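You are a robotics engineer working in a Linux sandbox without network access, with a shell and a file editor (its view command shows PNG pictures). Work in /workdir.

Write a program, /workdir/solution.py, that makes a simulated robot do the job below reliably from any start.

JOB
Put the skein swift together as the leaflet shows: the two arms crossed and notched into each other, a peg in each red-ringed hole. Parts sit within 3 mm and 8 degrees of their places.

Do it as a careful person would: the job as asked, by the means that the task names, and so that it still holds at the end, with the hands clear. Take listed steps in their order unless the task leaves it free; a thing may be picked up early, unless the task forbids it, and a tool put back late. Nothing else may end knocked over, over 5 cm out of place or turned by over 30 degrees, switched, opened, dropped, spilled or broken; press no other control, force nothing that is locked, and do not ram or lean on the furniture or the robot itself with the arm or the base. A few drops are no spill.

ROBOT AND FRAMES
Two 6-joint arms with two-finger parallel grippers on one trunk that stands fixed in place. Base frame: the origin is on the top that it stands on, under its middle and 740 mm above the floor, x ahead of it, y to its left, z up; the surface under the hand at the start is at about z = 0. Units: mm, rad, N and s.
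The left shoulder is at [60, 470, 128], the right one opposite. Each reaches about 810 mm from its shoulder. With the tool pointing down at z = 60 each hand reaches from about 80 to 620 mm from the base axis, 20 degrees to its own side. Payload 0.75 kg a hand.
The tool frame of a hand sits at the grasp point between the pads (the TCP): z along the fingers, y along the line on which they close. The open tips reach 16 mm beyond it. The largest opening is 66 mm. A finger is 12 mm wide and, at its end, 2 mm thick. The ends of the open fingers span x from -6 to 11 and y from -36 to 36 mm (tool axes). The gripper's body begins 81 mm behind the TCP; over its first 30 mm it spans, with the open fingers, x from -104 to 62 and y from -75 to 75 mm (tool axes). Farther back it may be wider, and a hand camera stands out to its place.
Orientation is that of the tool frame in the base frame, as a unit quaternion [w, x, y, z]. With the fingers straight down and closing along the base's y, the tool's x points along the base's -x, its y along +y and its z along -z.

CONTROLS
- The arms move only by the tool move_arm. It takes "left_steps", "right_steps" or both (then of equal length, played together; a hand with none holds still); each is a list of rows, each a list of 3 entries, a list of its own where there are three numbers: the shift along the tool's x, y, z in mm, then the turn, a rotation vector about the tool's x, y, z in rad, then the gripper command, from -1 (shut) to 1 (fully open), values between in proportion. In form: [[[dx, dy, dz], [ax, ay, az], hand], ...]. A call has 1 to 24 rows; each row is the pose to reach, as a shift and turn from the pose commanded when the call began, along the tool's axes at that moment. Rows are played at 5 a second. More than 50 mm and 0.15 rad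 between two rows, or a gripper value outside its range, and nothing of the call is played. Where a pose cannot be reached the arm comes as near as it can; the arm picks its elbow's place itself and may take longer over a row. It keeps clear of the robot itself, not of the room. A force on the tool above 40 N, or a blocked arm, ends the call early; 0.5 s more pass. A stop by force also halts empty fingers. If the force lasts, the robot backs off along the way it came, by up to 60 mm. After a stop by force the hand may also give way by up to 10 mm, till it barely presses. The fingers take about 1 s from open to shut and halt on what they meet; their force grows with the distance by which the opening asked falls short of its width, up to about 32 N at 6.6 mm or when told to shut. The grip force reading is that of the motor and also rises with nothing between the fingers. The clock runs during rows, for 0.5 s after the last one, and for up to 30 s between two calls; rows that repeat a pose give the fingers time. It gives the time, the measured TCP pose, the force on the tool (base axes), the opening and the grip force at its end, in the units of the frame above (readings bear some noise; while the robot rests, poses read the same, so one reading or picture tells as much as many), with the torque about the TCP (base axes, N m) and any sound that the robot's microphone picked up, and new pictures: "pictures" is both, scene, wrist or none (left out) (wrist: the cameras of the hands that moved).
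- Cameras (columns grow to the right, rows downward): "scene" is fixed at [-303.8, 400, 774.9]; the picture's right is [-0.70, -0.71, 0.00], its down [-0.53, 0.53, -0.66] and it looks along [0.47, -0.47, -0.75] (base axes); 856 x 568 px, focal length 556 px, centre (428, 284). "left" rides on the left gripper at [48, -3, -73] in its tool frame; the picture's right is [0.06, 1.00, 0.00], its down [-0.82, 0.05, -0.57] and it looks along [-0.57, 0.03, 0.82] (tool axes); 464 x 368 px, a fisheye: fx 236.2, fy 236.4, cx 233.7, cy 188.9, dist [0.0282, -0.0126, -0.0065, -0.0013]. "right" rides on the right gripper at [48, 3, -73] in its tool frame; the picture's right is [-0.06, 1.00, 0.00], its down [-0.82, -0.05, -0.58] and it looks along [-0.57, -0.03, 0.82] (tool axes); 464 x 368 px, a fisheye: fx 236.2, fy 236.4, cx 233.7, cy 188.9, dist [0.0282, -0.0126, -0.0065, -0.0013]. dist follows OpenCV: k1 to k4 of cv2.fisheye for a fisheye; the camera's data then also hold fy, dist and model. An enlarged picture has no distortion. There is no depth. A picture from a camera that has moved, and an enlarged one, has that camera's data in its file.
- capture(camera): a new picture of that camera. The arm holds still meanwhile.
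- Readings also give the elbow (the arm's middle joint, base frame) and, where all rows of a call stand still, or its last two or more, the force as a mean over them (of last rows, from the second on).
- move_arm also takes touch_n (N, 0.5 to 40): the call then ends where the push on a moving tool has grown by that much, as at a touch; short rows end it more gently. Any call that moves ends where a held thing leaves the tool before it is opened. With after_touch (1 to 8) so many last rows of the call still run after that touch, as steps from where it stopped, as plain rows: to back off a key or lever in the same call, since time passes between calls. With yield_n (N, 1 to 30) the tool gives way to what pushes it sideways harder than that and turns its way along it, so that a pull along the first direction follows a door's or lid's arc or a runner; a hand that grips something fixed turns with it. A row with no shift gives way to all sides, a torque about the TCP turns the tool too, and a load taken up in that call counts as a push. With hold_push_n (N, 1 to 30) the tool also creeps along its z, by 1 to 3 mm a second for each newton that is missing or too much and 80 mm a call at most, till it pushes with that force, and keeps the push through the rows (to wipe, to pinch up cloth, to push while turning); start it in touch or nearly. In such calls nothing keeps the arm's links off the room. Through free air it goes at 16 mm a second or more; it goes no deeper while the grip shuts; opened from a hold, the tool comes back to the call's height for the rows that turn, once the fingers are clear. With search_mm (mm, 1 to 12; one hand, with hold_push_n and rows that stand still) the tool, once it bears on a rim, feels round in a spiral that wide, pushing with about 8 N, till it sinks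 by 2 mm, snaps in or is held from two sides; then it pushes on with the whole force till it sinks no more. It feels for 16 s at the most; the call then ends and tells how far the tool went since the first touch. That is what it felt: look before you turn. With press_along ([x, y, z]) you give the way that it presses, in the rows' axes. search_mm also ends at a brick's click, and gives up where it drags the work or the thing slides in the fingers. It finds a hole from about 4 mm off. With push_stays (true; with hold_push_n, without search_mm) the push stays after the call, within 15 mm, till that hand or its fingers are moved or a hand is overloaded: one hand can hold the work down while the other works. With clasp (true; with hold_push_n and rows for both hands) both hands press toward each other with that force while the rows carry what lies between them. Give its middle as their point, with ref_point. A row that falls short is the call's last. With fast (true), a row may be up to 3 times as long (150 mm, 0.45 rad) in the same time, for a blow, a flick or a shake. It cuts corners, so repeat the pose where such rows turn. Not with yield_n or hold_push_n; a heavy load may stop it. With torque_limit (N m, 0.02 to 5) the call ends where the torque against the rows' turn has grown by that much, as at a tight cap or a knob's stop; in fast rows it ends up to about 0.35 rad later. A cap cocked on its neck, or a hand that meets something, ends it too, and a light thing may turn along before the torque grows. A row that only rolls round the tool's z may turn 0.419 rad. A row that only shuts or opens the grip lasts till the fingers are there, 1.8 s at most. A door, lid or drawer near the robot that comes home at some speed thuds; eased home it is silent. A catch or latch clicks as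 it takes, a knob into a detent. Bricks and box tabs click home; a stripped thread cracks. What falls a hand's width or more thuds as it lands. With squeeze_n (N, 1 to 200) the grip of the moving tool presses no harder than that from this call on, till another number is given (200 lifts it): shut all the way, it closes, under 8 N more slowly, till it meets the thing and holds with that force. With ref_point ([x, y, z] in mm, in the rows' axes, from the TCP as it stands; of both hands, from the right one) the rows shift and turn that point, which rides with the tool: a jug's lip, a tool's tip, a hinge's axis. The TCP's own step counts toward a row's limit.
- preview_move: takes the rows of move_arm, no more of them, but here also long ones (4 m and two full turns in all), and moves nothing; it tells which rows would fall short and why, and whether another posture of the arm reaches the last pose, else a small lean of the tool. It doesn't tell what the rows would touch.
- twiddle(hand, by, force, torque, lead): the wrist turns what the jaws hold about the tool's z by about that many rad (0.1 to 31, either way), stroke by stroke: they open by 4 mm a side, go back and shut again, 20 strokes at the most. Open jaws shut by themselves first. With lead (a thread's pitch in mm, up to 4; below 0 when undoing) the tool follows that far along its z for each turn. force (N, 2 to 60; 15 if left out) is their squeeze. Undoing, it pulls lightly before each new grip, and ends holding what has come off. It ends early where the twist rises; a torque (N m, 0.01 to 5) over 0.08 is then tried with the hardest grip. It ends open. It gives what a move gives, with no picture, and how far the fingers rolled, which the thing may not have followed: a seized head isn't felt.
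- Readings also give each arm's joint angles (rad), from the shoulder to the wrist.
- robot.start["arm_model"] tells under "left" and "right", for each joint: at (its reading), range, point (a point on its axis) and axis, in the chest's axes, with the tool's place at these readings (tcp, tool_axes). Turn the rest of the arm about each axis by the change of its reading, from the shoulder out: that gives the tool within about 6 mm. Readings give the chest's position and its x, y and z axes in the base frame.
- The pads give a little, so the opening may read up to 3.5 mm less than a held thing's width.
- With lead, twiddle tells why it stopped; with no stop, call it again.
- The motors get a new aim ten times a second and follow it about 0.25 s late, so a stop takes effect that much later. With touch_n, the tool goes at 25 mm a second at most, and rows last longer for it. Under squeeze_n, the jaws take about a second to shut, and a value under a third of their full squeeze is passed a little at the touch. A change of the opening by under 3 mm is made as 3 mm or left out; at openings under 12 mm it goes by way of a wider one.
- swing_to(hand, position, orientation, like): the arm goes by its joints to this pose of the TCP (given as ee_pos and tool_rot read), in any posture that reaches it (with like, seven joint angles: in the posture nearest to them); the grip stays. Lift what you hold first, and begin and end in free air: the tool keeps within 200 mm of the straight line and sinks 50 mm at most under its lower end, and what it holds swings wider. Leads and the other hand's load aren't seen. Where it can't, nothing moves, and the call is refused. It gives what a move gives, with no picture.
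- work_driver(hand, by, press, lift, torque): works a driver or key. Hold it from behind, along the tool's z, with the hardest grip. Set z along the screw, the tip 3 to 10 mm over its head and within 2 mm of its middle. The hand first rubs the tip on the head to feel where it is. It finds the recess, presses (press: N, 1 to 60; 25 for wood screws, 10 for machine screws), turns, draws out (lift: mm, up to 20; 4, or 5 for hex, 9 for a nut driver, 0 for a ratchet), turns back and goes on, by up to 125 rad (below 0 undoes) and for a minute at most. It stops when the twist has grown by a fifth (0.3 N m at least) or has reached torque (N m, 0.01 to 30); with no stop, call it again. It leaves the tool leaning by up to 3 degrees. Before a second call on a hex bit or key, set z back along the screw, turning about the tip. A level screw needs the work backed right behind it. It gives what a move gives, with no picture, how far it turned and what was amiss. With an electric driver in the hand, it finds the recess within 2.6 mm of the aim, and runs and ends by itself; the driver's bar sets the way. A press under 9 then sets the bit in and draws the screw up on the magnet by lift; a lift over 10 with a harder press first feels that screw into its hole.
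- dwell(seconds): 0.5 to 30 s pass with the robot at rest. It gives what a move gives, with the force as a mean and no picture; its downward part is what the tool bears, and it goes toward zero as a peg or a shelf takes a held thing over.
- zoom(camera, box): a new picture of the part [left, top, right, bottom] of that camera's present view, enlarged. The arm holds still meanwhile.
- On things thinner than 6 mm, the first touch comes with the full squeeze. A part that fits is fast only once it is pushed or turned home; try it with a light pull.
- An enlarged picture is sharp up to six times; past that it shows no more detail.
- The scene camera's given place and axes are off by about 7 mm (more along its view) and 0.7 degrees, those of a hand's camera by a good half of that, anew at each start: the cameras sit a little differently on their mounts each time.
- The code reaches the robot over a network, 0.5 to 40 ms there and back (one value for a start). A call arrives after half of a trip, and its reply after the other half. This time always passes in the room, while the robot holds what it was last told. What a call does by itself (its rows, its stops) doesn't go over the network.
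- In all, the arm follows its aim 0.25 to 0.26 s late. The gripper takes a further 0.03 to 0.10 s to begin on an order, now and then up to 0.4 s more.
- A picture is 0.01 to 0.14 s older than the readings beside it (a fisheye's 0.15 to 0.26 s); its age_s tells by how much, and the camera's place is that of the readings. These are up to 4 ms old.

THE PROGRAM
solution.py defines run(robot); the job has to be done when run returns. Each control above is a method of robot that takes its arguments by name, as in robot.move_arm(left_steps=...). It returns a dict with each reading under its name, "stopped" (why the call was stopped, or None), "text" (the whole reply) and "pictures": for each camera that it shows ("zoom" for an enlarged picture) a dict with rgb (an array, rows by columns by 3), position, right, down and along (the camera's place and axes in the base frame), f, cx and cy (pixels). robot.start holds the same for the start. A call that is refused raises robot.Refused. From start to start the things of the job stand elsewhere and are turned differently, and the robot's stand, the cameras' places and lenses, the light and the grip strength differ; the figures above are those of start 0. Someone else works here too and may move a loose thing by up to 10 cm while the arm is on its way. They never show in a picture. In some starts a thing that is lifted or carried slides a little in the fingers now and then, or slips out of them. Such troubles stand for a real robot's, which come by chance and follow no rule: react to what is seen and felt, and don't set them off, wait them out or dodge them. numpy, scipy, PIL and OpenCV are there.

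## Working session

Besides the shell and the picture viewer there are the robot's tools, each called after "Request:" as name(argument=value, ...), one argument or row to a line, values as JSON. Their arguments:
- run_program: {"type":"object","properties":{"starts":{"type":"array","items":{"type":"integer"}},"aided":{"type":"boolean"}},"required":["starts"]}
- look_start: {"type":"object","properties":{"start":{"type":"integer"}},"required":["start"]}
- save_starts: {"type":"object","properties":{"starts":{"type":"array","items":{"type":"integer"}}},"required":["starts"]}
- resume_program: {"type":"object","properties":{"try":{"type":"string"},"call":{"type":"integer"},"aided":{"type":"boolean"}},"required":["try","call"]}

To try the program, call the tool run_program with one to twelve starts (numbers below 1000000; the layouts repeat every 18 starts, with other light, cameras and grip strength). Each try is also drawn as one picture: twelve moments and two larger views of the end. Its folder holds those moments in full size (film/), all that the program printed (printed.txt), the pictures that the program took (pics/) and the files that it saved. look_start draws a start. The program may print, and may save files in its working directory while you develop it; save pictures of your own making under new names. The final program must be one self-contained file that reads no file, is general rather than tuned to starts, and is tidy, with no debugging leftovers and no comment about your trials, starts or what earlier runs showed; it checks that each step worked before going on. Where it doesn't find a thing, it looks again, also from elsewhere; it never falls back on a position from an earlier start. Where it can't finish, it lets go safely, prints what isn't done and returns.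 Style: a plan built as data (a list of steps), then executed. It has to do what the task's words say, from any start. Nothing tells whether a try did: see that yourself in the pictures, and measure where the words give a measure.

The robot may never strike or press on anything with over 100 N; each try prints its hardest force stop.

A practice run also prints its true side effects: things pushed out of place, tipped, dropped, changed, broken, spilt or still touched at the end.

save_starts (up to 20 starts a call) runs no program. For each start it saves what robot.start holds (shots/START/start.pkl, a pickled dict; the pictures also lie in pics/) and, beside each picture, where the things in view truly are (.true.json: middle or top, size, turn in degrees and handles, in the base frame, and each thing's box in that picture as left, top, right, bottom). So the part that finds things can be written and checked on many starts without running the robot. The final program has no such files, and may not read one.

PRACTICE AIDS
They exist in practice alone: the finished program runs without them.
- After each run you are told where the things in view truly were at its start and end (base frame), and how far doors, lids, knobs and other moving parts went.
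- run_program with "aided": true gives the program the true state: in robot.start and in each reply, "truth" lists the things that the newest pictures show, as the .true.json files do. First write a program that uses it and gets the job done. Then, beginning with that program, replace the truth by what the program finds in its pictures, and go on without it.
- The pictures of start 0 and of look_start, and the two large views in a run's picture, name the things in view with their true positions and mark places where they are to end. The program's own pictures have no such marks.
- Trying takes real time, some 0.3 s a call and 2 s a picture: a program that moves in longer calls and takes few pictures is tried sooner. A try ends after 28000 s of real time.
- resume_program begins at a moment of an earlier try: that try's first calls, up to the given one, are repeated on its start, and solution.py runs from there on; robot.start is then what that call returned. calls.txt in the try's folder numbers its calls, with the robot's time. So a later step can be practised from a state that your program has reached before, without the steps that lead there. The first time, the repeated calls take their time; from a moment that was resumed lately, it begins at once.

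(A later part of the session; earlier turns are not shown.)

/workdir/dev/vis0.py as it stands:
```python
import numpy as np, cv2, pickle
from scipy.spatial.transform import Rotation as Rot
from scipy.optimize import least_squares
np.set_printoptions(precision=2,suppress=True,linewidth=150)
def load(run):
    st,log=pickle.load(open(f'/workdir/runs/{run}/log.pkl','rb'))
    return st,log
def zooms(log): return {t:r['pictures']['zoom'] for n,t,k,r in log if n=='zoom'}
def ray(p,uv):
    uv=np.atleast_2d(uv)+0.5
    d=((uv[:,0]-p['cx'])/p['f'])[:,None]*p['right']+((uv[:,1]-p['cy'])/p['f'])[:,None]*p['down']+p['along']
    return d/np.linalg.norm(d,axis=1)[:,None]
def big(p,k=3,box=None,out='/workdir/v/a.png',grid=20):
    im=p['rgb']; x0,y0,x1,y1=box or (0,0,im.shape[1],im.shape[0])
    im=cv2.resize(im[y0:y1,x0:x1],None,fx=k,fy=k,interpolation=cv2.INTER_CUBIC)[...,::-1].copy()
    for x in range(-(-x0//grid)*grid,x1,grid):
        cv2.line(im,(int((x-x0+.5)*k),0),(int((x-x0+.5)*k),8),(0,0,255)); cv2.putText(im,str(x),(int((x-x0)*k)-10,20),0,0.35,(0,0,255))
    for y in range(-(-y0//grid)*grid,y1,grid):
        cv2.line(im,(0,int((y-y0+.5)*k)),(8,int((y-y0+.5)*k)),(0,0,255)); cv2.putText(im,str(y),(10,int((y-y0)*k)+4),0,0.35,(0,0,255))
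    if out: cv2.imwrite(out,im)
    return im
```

View /workdir/v/a.png

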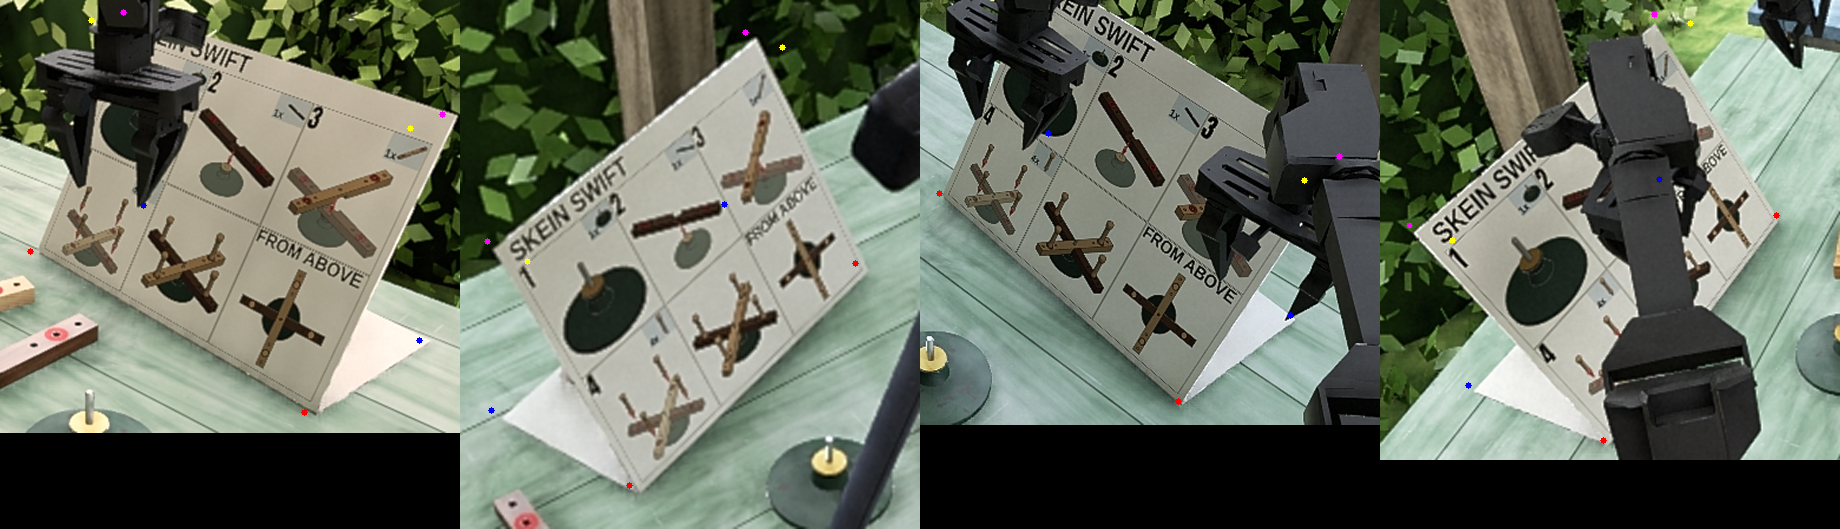

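```bash
cd /workdir && ls -la . src dev runs | head -120 && cat src/a_vision.py
```

```text
.:
total 44
drwxr-xr-x  9 agent agent 4096 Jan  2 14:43 .
drwxr-xr-x 22 root  root  4096 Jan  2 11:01 ..
drwxr-xr-x  2 agent agent 4096 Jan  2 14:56 dev
drwxr-xr-x  2 agent agent 4096 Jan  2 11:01 pics
drwxr-xr-x 12 agent agent 4096 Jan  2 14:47 runs
drwxr-xr-x 20 agent agent 4096 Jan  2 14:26 shots
-rw-r--r--  1 agent agent 5196 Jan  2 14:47 solution.py
drwxr-xr-x  2 agent agent 4096 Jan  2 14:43 src
drwxr-xr-x  3 agent agent 4096 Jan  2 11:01 start0
drwxr-xr-x  2 agent agent 4096 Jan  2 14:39 v

dev:
total 100
drwxr-xr-x 2 agent agent 4096 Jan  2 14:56 .
drwxr-xr-x 9 agent agent 4096 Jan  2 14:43 ..
-rw-r--r-- 1 agent agent 1819 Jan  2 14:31 base.py
-rw-r--r-- 1 agent agent 1171 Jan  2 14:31 e1.py
-rw-r--r-- 1 agent agent 2795 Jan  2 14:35 e2.py
-rw-r--r-- 1 agent agent  846 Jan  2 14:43 e3.py
-rw-r--r-- 1 agent agent 2391 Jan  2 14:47 e4.py
-rw-r--r-- 1 agent agent 9216 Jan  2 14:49 fits.pkl
-rw-r--r-- 1 agent agent  986 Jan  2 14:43 kin.py
-rw-r--r-- 1 agent agent 1050 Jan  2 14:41 m1.py
-rw-r--r-- 1 agent agent 1860 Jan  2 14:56 m10.py
-rw-r--r-- 1 agent agent 2045 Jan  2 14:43 m2.py
-rw-r--r-- 1 agent agent  441 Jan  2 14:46 m3.py
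-rw-r--r-- 1 agent agent 1049 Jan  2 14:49 m4.py
-rw-r--r-- 1 agent agent 3464 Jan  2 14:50 m5.py
-rw-r--r-- 1 agent agent 1569 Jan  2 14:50 m6.py
-rw-r--r-- 1 agent agent  418 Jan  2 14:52 m7.py
-rw-r--r-- 1 agent agent 2630 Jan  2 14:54 m8.py
-rw-r--r-- 1 agent agent 1292 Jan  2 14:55 m9.py
-rw-r--r-- 1 agent agent  538 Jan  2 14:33 mont.py
-rw-r--r-- 1 agent agent  503 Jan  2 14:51 peg.txt
-rw-r--r-- 1 agent agent 1759 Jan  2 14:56 tools.py
-rw-r--r-- 1 agent agent 1194 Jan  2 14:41 vis0.py

runs:
total 48
drwxr-xr-x 12 agent agent 4096 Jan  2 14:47 .
drwxr-xr-x  9 agent agent 4096 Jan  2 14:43 ..
drwxr-xr-x  3 agent agent 4096 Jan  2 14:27 002_start4
drwxr-xr-x  4 agent agent 4096 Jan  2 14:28 003_start1
drwxr-xr-x  4 agent agent 4096 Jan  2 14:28 003_start15
drwxr-xr-x  4 agent agent 4096 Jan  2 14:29 004_start15
drwxr-xr-x  4 agent agent 4096 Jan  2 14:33 005_start0
drwxr-xr-x  4 agent agent 4096 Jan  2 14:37 006_start0
drwxr-xr-x  4 agent agent 4096 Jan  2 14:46 007_start0
drwxr-xr-x  4 agent agent 4096 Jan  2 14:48 008_start0
drwxr-xr-x  4 agent agent 4096 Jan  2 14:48 008_start11
drwxr-xr-x  4 agent agent 4096 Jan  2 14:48 008_start7

src:
total 28
drwxr-xr-x 2 agent agent  4096 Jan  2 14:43 .
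drwxr-xr-x 9 agent agent  4096 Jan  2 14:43 ..
-rw-r--r-- 1 agent agent 17035 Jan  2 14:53 a_vision.py
"""Assemble a skein swift: dark arm on the foot's pin, pale arm across it, four pegs in the ringed holes."""
import itertools

import cv2
import numpy as np
from scipy.spatial.transform import Rotation

UP = np.array([0.0, 0.0, 1.0])
DEG = np.pi / 180


# ---------------------------------------------------------------- rigid geometry

def unit(v):
    return v / (np.linalg.norm(v, axis=-1, keepdims=True) + 1e-12)


def wrap(angle):
    return (angle + np.pi) % (2 * np.pi) - np.pi


def turn(rotvec):
    return cv2.Rodrigues(np.asarray(rotvec, float))[0]


def rotvec_of(matrix):
    return Rotation.from_matrix(matrix).as_rotvec()


def swing(a, b):
    """Shortest rotation that takes direction a to direction b."""
    axis = np.cross(a, b)
    return turn(unit(axis) * np.arctan2(np.linalg.norm(axis), a @ b))


def angle_between(a, b):
    return np.arctan2(np.linalg.norm(np.cross(a, b)), a @ b)


class Pose:
    """A rigid placement: rotation R and position t."""

    def __init__(self, R=None, t=(0, 0, 0)):
        self.R = np.eye(3) if R is None else np.asarray(R, float)
        self.t = np.asarray(t, float)

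    @staticmethod
    def flat(x, y, z=0.0, yaw=0.0):
        return Pose(turn(UP * yaw), (x, y, z))

    def __call__(self, points):
        return np.asarray(points, float) @ self.R.T + self.t

    def __matmul__(self, other):
        return Pose(self.R @ other.R, self(other.t))

    def inv(self):
        return Pose(self.R.T, -self.R.T @ self.t)

    def local(self, points):
        return (np.asarray(points, float) - self.t) @ self.R

    def shifted(self, by):
        return Pose(self.R, self.t + by)

    def turned(self, R, about):
        return Pose(R @ self.R, about + R @ (self.t - about))

    @property
    def axis(self):
        return self.R[:, 2]

    @property
    def yaw(self):
        return np.arctan2(self.R[1, 0], self.R[0, 0])


# ---------------------------------------------------------------- shapes of the parts

def line_points(a, b, step):
    a, b = np.asarray(a, float), np.asarray(b, float)
    n = max(1, int(round(np.linalg.norm(b - a) / step)))
    return a + ((np.arange(n) + 0.5) / n)[:, None] * (b - a), np.tile(unit(b - a), (n, 1))


def circle_points(centre, radius, step):
    n = int(np.clip(2 * np.pi * radius / step, 16, 120))
    a = (np.arange(n) + 0.5) * 2 * np.pi / n
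    radial = np.c_[np.cos(a), np.sin(a), np.zeros(n)]
    return np.asarray(centre, float) + radius * radial, np.cross(UP, radial)


def join(pieces):
    return np.vstack([p for p, _ in pieces]), np.vstack([t for _, t in pieces])


class Shape:
    """A solid with inside(points) and edges(eye, step), both in its own frame."""
    MARCH = np.cumsum(np.linspace(0.7, 4.0, 56))

    def hides(self, points, eye):
        rays = unit(eye - points)
        return self.inside(points[:, None] + rays[:, None] * self.MARCH[:, None]).any(1)

    def outline(self, eye, step):
        points, tangents = self.edges(eye, step)
        seen = ~self.hides(points, eye)
        return points[seen], tangents[seen]


class Turned(Shape):
    """A solid of revolution about z; profile rows are (radius, height, shows as a sharp rim)."""

    def __init__(self, profile):
        self.r, self.z, self.sharp = np.array(profile, float).T

    def inside(self, p):
        return np.hypot(p[..., 0], p[..., 1]) < np.interp(p[..., 2], self.z, self.r, 0, 0) - 0.12

    def edges(self, eye, step):
        pieces = []
        dr, dz = np.diff(np.r_[0, self.r, 0]), np.diff(np.r_[self.z[0], self.z, self.z[-1]])
        bearing, away = np.arctan2(eye[1], eye[0]), max(np.hypot(eye[0], eye[1]), 1e-6)
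        for i, (r, z) in enumerate(zip(self.r, self.z)):
            points, tangents = circle_points((0, 0, z), r, step)
            out, up = (points[:, :2] @ eye[:2]) / r - r, eye[2] - z
            below, above = dz[i] * out - dr[i] * up > 0, dz[i + 1] * out - dr[i + 1] * up > 0
            convex = dr[i] * dz[i + 1] - dz[i] * dr[i + 1] > 0
            keep = ((below != above) & convex) | (below & above & (self.sharp[i] > 0))
            pieces.append((points[keep], tangents[keep]))
            if i + 1 < len(self.r) and dz[i + 1] > 0.5:
                graze = (r + dr[i + 1] / dz[i + 1] * up) / away
                for side in (-1, 1) if abs(graze) < 1 else ():
                    a = bearing + side * np.arccos(graze)
                    radial = np.array([np.cos(a), np.sin(a), 0])
                    pieces.append(line_points(r * radial + z * UP, self.r[i + 1] * radial + self.z[i + 1] * UP, step))
        return join(pieces)


class Board(Shape):
    """A box standing on z = 0, with an optional notch across its middle and circles drawn on top."""

    def __init__(self, length, width, height, notch=0.0, notch_up=True, circles=()):
        self.half, self.side, self.height = length / 2, width / 2, height
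        self.notch, self.notch_up, self.circles = notch / 2, notch_up, circles

    def inside(self, p):
        x, y, z = np.abs(p[..., 0]), np.abs(p[..., 1]), p[..., 2]
        solid = (x < self.half - 0.1) & (y < self.side - 0.1) & (z > 0.1) & (z < self.height - 0.1)
        if self.notch:
            level = z - self.height / 2 if self.notch_up else self.height / 2 - z
            solid &= ~((x < self.notch + 0.1) & (level > -0.1))
        return solid

    def edges(self, eye, step):
        L, n, h = self.half, self.notch, self.height
        section = [(-L, 0), (L, 0), (L, h)] + ([(n, h), (n, h / 2), (-n, h / 2), (-n, h)] if n else []) + [(-L, h)]
        if not self.notch_up:
            section = [(x, h - z) for x, z in section]
        pieces = []
        for (x0, z0), (x1, z1) in zip(section, section[1:] + section[:1]):
            pieces += [line_points((x0, y, z0), (x1, y, z1), 2 * step) for y in (-self.side, self.side)]
            pieces.append(line_points((x0, -self.side, z0), (x0, self.side, z0), step))
        pieces += [circle_points((x, y, z), r, step / 2) for x, y, z, r in self.circles]
        return join(pieces)


ARM_LENGTH, ARM_WIDTH, ARM_HEIGHT, NOTCH = 320.0, 30.0, 20.0, 31.0
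RING_AT, RING_RADIUS, HOLE_RADIUS = 115.0, 12.6, 4.4
SEAT_HEIGHT, PIN_TOP, FOOT_RADIUS = 42.0, 76.0, 66.0
PEG_LENGTH, TENON = 85.0, 13.0
BLOCK_HEIGHT = 24.0
BLOCK_HOLES = [(x, y) for x in (-30.0, 30.0) for y in (-35.0, 35.0)]


def swift_arm(notch_up):
    circles = [(0, 0, ARM_HEIGHT / 2 if notch_up else ARM_HEIGHT, HOLE_RADIUS)]
    for end in (-1, 1):
        circles += [(end * x, 0, ARM_HEIGHT, HOLE_RADIUS) for x in (85.0, RING_AT, 145.0)]
        circles.append((end * RING_AT, 0, ARM_HEIGHT, RING_RADIUS))
    return Board(ARM_LENGTH, ARM_WIDTH, ARM_HEIGHT, NOTCH, notch_up, circles)


ARMS = {"dark": swift_arm(True), "pale": swift_arm(False)}
BLOCK = Board(110.0, 120.0, BLOCK_HEIGHT)
FOOT = Turned([(65.9, 0, 0), (65.9, 7.2, 0), (64, 8.4, 0), (20, 18, 1), (12.4, 29, 0), (18, 38, 0), (18, 39.7, 0),
               (17, 39.71, 0), (17, 42, 1), (4, 42.01, 1), (4, 74.1, 0), (2.8, 76, 0)])
PEG = Turned([(2.8, 0, 0), (4, 1.8, 0), (4, 13, 0), (8.95, 13.01, 1), (8.95, 19, 0), (7, 27, 0), (6.95, 63, 0),
              (10.9, 73.4, 0), (10.7, 80.9, 0), (5.5, 84.8, 0), (1, 85, 0)])


# ---------------------------------------------------------------- pictures

class View:
    """One picture with its camera; hidden marks the pixels that the robot's own fingers cover."""

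    def __init__(self, picture):
        self.rgb = np.ascontiguousarray(picture["rgb"], dtype=np.uint8)
        axes = np.array([picture[k] for k in ("right", "down", "along")], float).T
        u, _, vt = np.linalg.svd(axes)
        self.pose = Pose(u @ vt, picture["position"])
        self.focal = np.array([picture["f"], picture.get("fy", picture["f"])], float)
        self.centre = np.array([picture["cx"], picture["cy"]], float) - 0.5
        self.fisheye = np.asarray(picture["dist"], float) if picture.get("model") == "fisheye" else None
        self.size = np.array(self.rgb.shape[1::-1])
        self.hidden = np.zeros(self.rgb.shape[:2], np.uint8)
        self.lab = cv2.cvtColor(self.rgb.astype(np.float32) / 255, cv2.COLOR_RGB2Lab)
        soft = cv2.GaussianBlur(self.lab, (0, 0), 0.8)
        self.slopes = [cv2.Sobel(soft, cv2.CV_32F, dx, 1 - dx, scale=1 / 8) for dx in (1, 0)]

    @property
    def eye(self):
        return self.pose.t

    def bend(self, angle):
        return angle * (1 + sum(k * angle ** (2 * i + 2) for i, k in enumerate(self.fisheye)))

    def project(self, points):
        p = self.pose.local(points)
        if self.fisheye is None:
            return p[..., :2] / np.maximum(p[..., 2:], 1.0) * self.focal + self.centre
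        off = np.linalg.norm(p[..., :2], axis=-1, keepdims=True) + 1e-9
        return p[..., :2] / off * self.bend(np.minimum(np.arctan2(off, p[..., 2:]), 1.45)) * self.focal + self.centre

    def rays(self, pixels):
        m = (np.asarray(pixels, float) - self.centre) / self.focal
        if self.fisheye is not None:
            off = np.linalg.norm(m, axis=-1, keepdims=True) + 1e-9
            angles = np.linspace(0, 1.45, 200)
            m = m / off * np.tan(np.interp(off, self.bend(angles), angles))
        return unit(np.concatenate([m, np.ones_like(m[..., :1])], -1)) @ self.pose.R.T

    def on_level(self, pixels, height):
        rays = self.rays(pixels)
        return self.eye + rays * ((height - self.eye[2]) / np.minimum(rays[..., 2:], -1e-3))

    def shows(self, pixels, border=3):
        inside = ((pixels > border) & (pixels < self.size - 1 - border)).all(-1)
        at = np.clip(np.round(pixels), 0, self.size - 1).astype(int)
        return inside & (self.hidden[at[..., 1], at[..., 0]] == 0)

    @staticmethod
    def sample(image, pixels):
        flat = np.asarray(pixels, np.float32).reshape(-1, 2)
        padded = np.pad(flat, ((0, -len(flat) % 1024), (0, 0))).reshape(-1, 1024, 2)
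        values = cv2.remap(image, padded, None, cv2.INTER_LINEAR, borderMode=cv2.BORDER_REPLICATE)
        return values.reshape(-1, *image.shape[2:])[:len(flat)].reshape(*pixels.shape[:-1], *image.shape[2:])

    def contrast(self, pixels, normals):
        """Colour change per pixel across the given normals."""
        along = [self.sample(slope, pixels) * normals[..., k:k + 1] for k, slope in enumerate(self.slopes)]
        return np.linalg.norm(along[0] + along[1], axis=-1)

    def edge_offsets(self, pixels, normals, reach):
        """For each pixel, the offset along its normal of the best edge within reach, and that edge's strength."""
        step = max(0.5, reach / 16)
        offsets = np.arange(-reach - step, reach + 1.5 * step, step)
        spots = pixels[:, None] + normals[:, None] * offsets[:, None]
        sideways = normals[:, None, ::-1] * [1.2, -1.2]
        s = sum(self.contrast(spots + k * sideways, normals[:, None]) for k in (-1, 0, 1)) / 3
        left, mid, right = s[:, :-2], s[:, 1:-1], s[:, 2:]
        peak = (mid >= left) & (mid > right) & self.shows(spots[:, 1:-1], 1)
        merit = np.where(peak, mid / (mid + 4.0) * np.exp(-0.6 * (offsets[1:-1] / reach) ** 2), 0)
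        rows, best = np.arange(len(pixels)), merit.argmax(1)
        a, b, c = left[rows, best], mid[rows, best], right[rows, best]
        fine = np.clip(0.5 * (a - c) / np.minimum(a - 2 * b + c, -1e-6), -0.5, 0.5)
        return offsets[1:-1][best] + fine * step, np.where(merit[rows, best] > 0, b, 0.0)


# ---------------------------------------------------------------- fitting a shape to pictures

def contour(view, shape, pose, others=(), spacing=5.0):
    """Visible edge points of a placed shape: in its own frame, as pixels, and their normals in the picture."""
    scale = view.focal[0] / max(np.linalg.norm(pose.t - view.eye), 100.0)
    points, tangents = shape.outline(pose.local(view.eye), np.clip(spacing / scale, 0.8, 6.0))
    world = pose(points)
    pixels = view.project(world)
    keep = view.shows(pixels) & (view.pose.local(world)[:, 2] > 15)
    for other, where in others:
        keep[keep] = ~other.hides(where.local(world[keep]), where.local(view.eye))
    direction = unit(view.project(pose(points + 0.2 * tangents)) - pixels)[keep]
    return points[keep], pixels[keep], direction[:, ::-1] * [1, -1]


class Fit:
    """A fitted pose; support is the share of the visible outline that lies on an edge, spread the position's error."""

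    def __init__(self, pose, support=0.0, spread=np.inf, count=0):
        self.pose, self.support, self.spread, self.count = pose, support, spread, count


def refine(views, shape, pose, reaches=(10, 6, 3, 2), others=(), give=(4, 4, 30), shift=30.0):
    """Pull the outline of a shape onto the edges in the pictures.

    give (degrees about the shape's own axes) and shift (mm) say how far the first guess may be off.
    """
    start = pose
    firmness = 1 / np.r_[np.multiply(give, DEG), shift, shift, shift]
    probes = np.diag([1e-4] * 3 + [1e-2] * 3)

    def moved(base, x):
        return Pose(base.R @ turn(x[:3]), base.t + x[3:])

    for reach in np.repeat(reaches, 2):
        marks = []
        for view in views:
            points, pixels, normals = contour(view, shape, pose, others)
            if len(points):
                offsets, strength = view.edge_offsets(pixels, normals, reach)
                marks.append((view, points, pixels + normals * offsets[:, None], normals, strength))
        if sum(len(mark[1]) for mark in marks) < 12:
            return Fit(start)

        def misses(p):
            return np.concatenate([((v.project(p(pts)) - aim) * n).sum(1) for v, pts, aim, n, _ in marks])

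        strength = np.concatenate([mark[4] for mark in marks])
        trust = strength ** 2 / (strength ** 2 + 2.5 ** 2)
        miss = misses(pose)
        slope = np.array([(misses(moved(pose, probe)) - miss) / probe.sum() for probe in probes]).T
        drift = np.r_[rotvec_of(start.R.T @ pose.R), pose.t - start.t]
        x = np.zeros(6)
        for scale in (reach, reach / 2, reach / 4, reach / 5, reach / 5):
            weight = trust / (1 + ((miss + slope @ x) / scale) ** 2) / (3 * scale) ** 2
            normal = slope.T @ (slope * weight[:, None]) + np.diag(firmness ** 2)
            x = -np.linalg.solve(normal, slope.T @ (weight * miss) + firmness ** 2 * drift)
        pose = moved(pose, x)
    on_edge = (np.abs(miss + slope @ x) < 1.0) & (strength > 1.5)
    return Fit(pose, on_edge.mean(), np.sqrt(np.trace(np.linalg.inv(normal)[3:, 3:])), len(miss))


def edge_map(view, width):
    """For eight directions, how well an edge of that direction is met within width pixels."""
    gx, gy = view.slopes
    xx, xy, yy = (gx * gx).sum(2), (gx * gy).sum(2), (gy * gy).sum(2)
    maps = []
    for a in np.arange(8) * np.pi / 8:
        power = np.maximum(xx * np.cos(a) ** 2 + xy * np.sin(2 * a) + yy * np.sin(a) ** 2, 0)
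        merit = power / (power + 3.0 ** 2) * (power / (xx + yy + 1e-6)) ** 3
        merit = cv2.dilate(merit.astype(np.float32), np.ones((2 * width + 1,) * 2, np.uint8))
        maps.append(np.where(view.hidden > 0, 0.3, cv2.GaussianBlur(merit, (0, 0), width / 2)))
    return np.pad(np.array(maps), ((0, 0), (1, 1), (1, 1)), constant_values=0.3)


def slide(view, shape, pose, slack, turns=(0.0,), others=(), keep=3):
    """The best places for a shape when it is slid up to slack mm over the table and turned by each of turns."""
    scale = view.focal[0] / np.linalg.norm(pose.t - view.eye)
    step = max(slack / 14, 1.5 / scale)
    maps = edge_map(view, int(np.clip(round(0.6 * step * scale), 1, 8)))
    ticks = np.arange(-slack, slack + step / 2, step)
    shifts = np.array([(x, y, 0) for x in ticks for y in ticks if np.hypot(x, y) <= slack * 1.05])
    found = []
    for angle in turns:
        turned = pose.turned(turn(UP * angle), pose.t)
        points, _, normals = contour(view, shape, turned, others, spacing=8.0)
        if len(points) < 12:
            continue
        pick = np.linspace(0, len(points) - 1, min(len(points), 220)).astype(int)
        lane = np.round(np.arctan2(normals[pick, 1], normals[pick, 0]) * 8 / np.pi).astype(int) % 8
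        at = np.clip(np.round(view.project(turned(points[pick]) + shifts[:, None])), -1, view.size).astype(int) + 1
        merit = maps[lane, at[..., 1], at[..., 0]].mean(1)
        found += [(merit[i], turned.shifted(shifts[i])) for i in np.argsort(-merit)[:40]]
    best = []
    for _, place in sorted(found, key=lambda item: -item[0]):
        if len(best) < keep and all(np.linalg.norm(place.t - other.t) > 2.5 * step for other in best):
            best.append(place)
    return best


def match(views, shape, pose, slack, turns=(0.0,), others=(), give=(4, 4, 30)):
    """Find a shape near a guessed pose: slide it over the first picture, then refine in all of them."""
    fits = [refine(views[:1], shape, place, (8, 5, 3), others, give) for place in slide(views[0], shape, pose, slack, turns, others)]
    if not fits:
        return Fit(pose)
    best = max(fits, key=lambda fit: fit.support).pose
    return refine(views, shape, best, (5, 3, 2), others, give)
```

```bash
cd /workdir && cat dev/base.py dev/kin.py dev/tools.py dev/mont.py
```

```text
import numpy as np, pickle, cv2
from scipy.spatial.transform import Rotation as Rot
np.set_printoptions(precision=2,suppress=True,linewidth=150)
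def q2R(q): return Rot.from_quat([q[1],q[2],q[3],q[0]]).as_matrix()
def toolR(yaw,lean=0.0):
    return Rot.from_euler('z',yaw).as_matrix()@Rot.from_euler('y',-lean).as_matrix()@np.diag([-1.,1,-1])
class H:
    def __init__(s,robot):
        s.r=robot; s.last=robot.start; s.g={'left':1.,'right':1.}; s.log=[]; s.truth=robot.start.get('truth'); s.n=0
    def call(s,name,tag='',**k):
        r=getattr(s.r,name)(**k); s.n+=1
        if 'left_ee_pos' in r: s.last=r
        if r.get('truth'): s.truth=r['truth']
        s.log.append((name,tag,k,r)); return r
    def pose(s,h): return np.array(s.last[h+'_ee_pos']),q2R(s.last[h+'_tool_rot'])
    def rel(s,h,d,rv=(0,0,0),g=None,step=30,hold=1,**k):
        p,R=s.pose(h); d=R.T@np.array(d,float); rv=R.T@np.array(rv,float)
        if g is not None: s.g[h]=g
        n=max(1,int(np.ceil(max(np.linalg.norm(d)/step,np.linalg.norm(rv)/0.12))))
        if n+hold>24:
            s.rel(h,R@d/2,R@rv/2,step=step,hold=0,**k); return s.rel(h,R@d/2,R@rv/2,step=step,hold=hold,**k)
        rows=[[list(d*(i+1)/n),list(rv*(i+1)/n),s.g[h]] for i in range(n)]
        rows+= [rows[-1]]*hold
        return s.call('move_arm',**{h+'_steps':rows},**k)
    def goto(s,h,p1,R1,it=1,**k):
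        for i in range(it):
            p,R=s.pose(h)
            r=s.rel(h,np.array(p1)-p,Rot.from_matrix(R1@R.T).as_rotvec(),**k)
        return r
    def thing(s,n): return [t for t in s.truth if t['name']==n]
    def show(s,h,tag=''):
        r=s.last; print(tag,'t',r['time'],r[h+'_ee_pos'],'F',r[h+'_ft_force'],'w',r[h+'_width'],r[h+'_grip_force'],r['stopped'] or '')
    def save(s,f='log.pkl'):
        pickle.dump((s.r.start,s.log),open(f,'wb'))
def Rz(a): c,s=np.cos(a),np.sin(a); return np.array([[c,-s,0],[s,c,0],[0,0,1.]])
def Ry(a): c,s=np.cos(a),np.sin(a); return np.array([[c,0,s],[0,1,0],[-s,0,c]])
L1,L2,L3,OFF=np.hypot(300,60),300.,199.8,np.arctan2(60,300)
SH={'left':np.array([60,470,128.]),'right':np.array([60,-470,128.])}
def fk(h,q):
    w=SH[h]+Rz(q[0])@(L1*Ry(q[1]+OFF)[:,2]+L2*Ry(q[1]+q[2])[:,2])
    R=Rz(q[0])@Ry(q[1]+q[2])@Rz(q[3])@Ry(q[4])@Rz(q[5])
    return w+L3*R[:,2],R
def ik(h,p,R):
    w=p-L3*R[:,2]-SH[h]; D=np.linalg.norm(w); a=np.arctan2(np.hypot(*w[:2]),w[2]); q0=np.arctan2(w[1],w[0])
    u=a-np.arccos((L1**2+D*D-L2**2)/(2*L1*D)); f=a+np.arccos((L2**2+D*D-L1**2)/(2*L2*D))
    M=(Rz(q0)@Ry(f)).T@R
    return np.array([q0,u-OFF,f-u+OFF,np.arctan2(M[1,2],M[0,2]),np.arccos(M[2,2]),np.arctan2(M[2,1],-M[2,0])])
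def jread(h,r):
    q=np.array(r[h+'_joint angles'])[[0,1,3,4,5,6]]
    return q*np.array([-1,1,1,-1,1,-1]) if h=='left' else q
def az(h,p): return np.arctan2(p[1]-SH[h][1],p[0]-SH[h][0])
import sys,time; sys.path[:0]=['/workdir/dev','/workdir/src']
from vis0 import load,zooms,big,least_squares,pickle
from a_vision import *
np.set_printoptions(precision=2,suppress=True,linewidth=170)
def draw(view,items,k=1,label=None):
    im=cv2.resize(view.rgb,None,fx=k,fy=k,interpolation=cv2.INTER_CUBIC)[...,::-1].copy()
    h=cv2.resize(view.hidden,None,fx=k,fy=k,interpolation=cv2.INTER_NEAREST)
    cv2.drawContours(im,cv2.findContours(h,cv2.RETR_LIST,cv2.CHAIN_APPROX_SIMPLE)[0],-1,(255,0,255))
    for shape,pose in items:
        _,px,_=contour(view,shape,pose)
        for u,v in px: cv2.circle(im,(int(((u+.5)*k-.5)*16),int(((v+.5)*k-.5)*16)),10,(255,255,0),-1,cv2.LINE_AA,4)
    if label: cv2.putText(im,label,(4,14),0,0.5,(0,255,255),1)
    return im
def sheet(ims,cols=4,out='/workdir/v/a.png'):
    w=max(i.shape[1] for i in ims); h=max(i.shape[0] for i in ims)
    W=np.zeros((h*((len(ims)+cols-1)//cols),w*min(cols,len(ims)),3),np.uint8)
    for k,i in enumerate(ims): W[k//cols*h:k//cols*h+i.shape[0],k%cols*w:k%cols*w+i.shape[1]]=i
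    cv2.imwrite(out,W)
def darkmask(v,th=20):
    m=(cv2.GaussianBlur(v.lab[...,0],(0,0),1)<th)&(np.hypot(v.lab[...,1],v.lab[...,2])<6); m=cv2.morphologyEx(m.astype(np.uint8),cv2.MORPH_OPEN,np.ones((7,7),np.uint8))
    v.hidden=cv2.dilate(m,np.ones((9,9),np.uint8))
import json
def start(s):
    st=pickle.load(open(f'/workdir/shots/{s}/start.pkl','rb')); T={}
    for c in ('scene','left','right'):
        for t in json.load(open(f'/workdir/shots/{s}/pics/000_{c}.true.json'))['things']:
            if t['name']!='swift peg': T[{'swift foot':'foot','dark arm':'dark','pale arm':'pale','peg block':'block','swift leaflet':'leaflet'}[t['name']]]=Pose.flat(*t['centre'][:2],0,t['yaw']*DEG)
    return st,T
import sys
from PIL import Image
def mont(files,out,cols=3,size=None):
    ims=[Image.open(f).convert('RGB') if isinstance(f,str) else Image.fromarray(f) for f in files]
    if size: ims=[i.resize((size,int(i.height*size/i.width))) for i in ims]
    w=max(i.width for i in ims); h=max(i.height for i in ims)
    W=Image.new('RGB',(w*min(cols,len(ims)),h*((len(ims)+cols-1)//cols)))
    for k,i in enumerate(ims): W.paste(i,((k%cols)*w,(k//cols)*h))
    W.save(out)
if __name__=='__main__': mont(sys.argv[3:],sys.argv[1],int(sys.argv[2]))
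```

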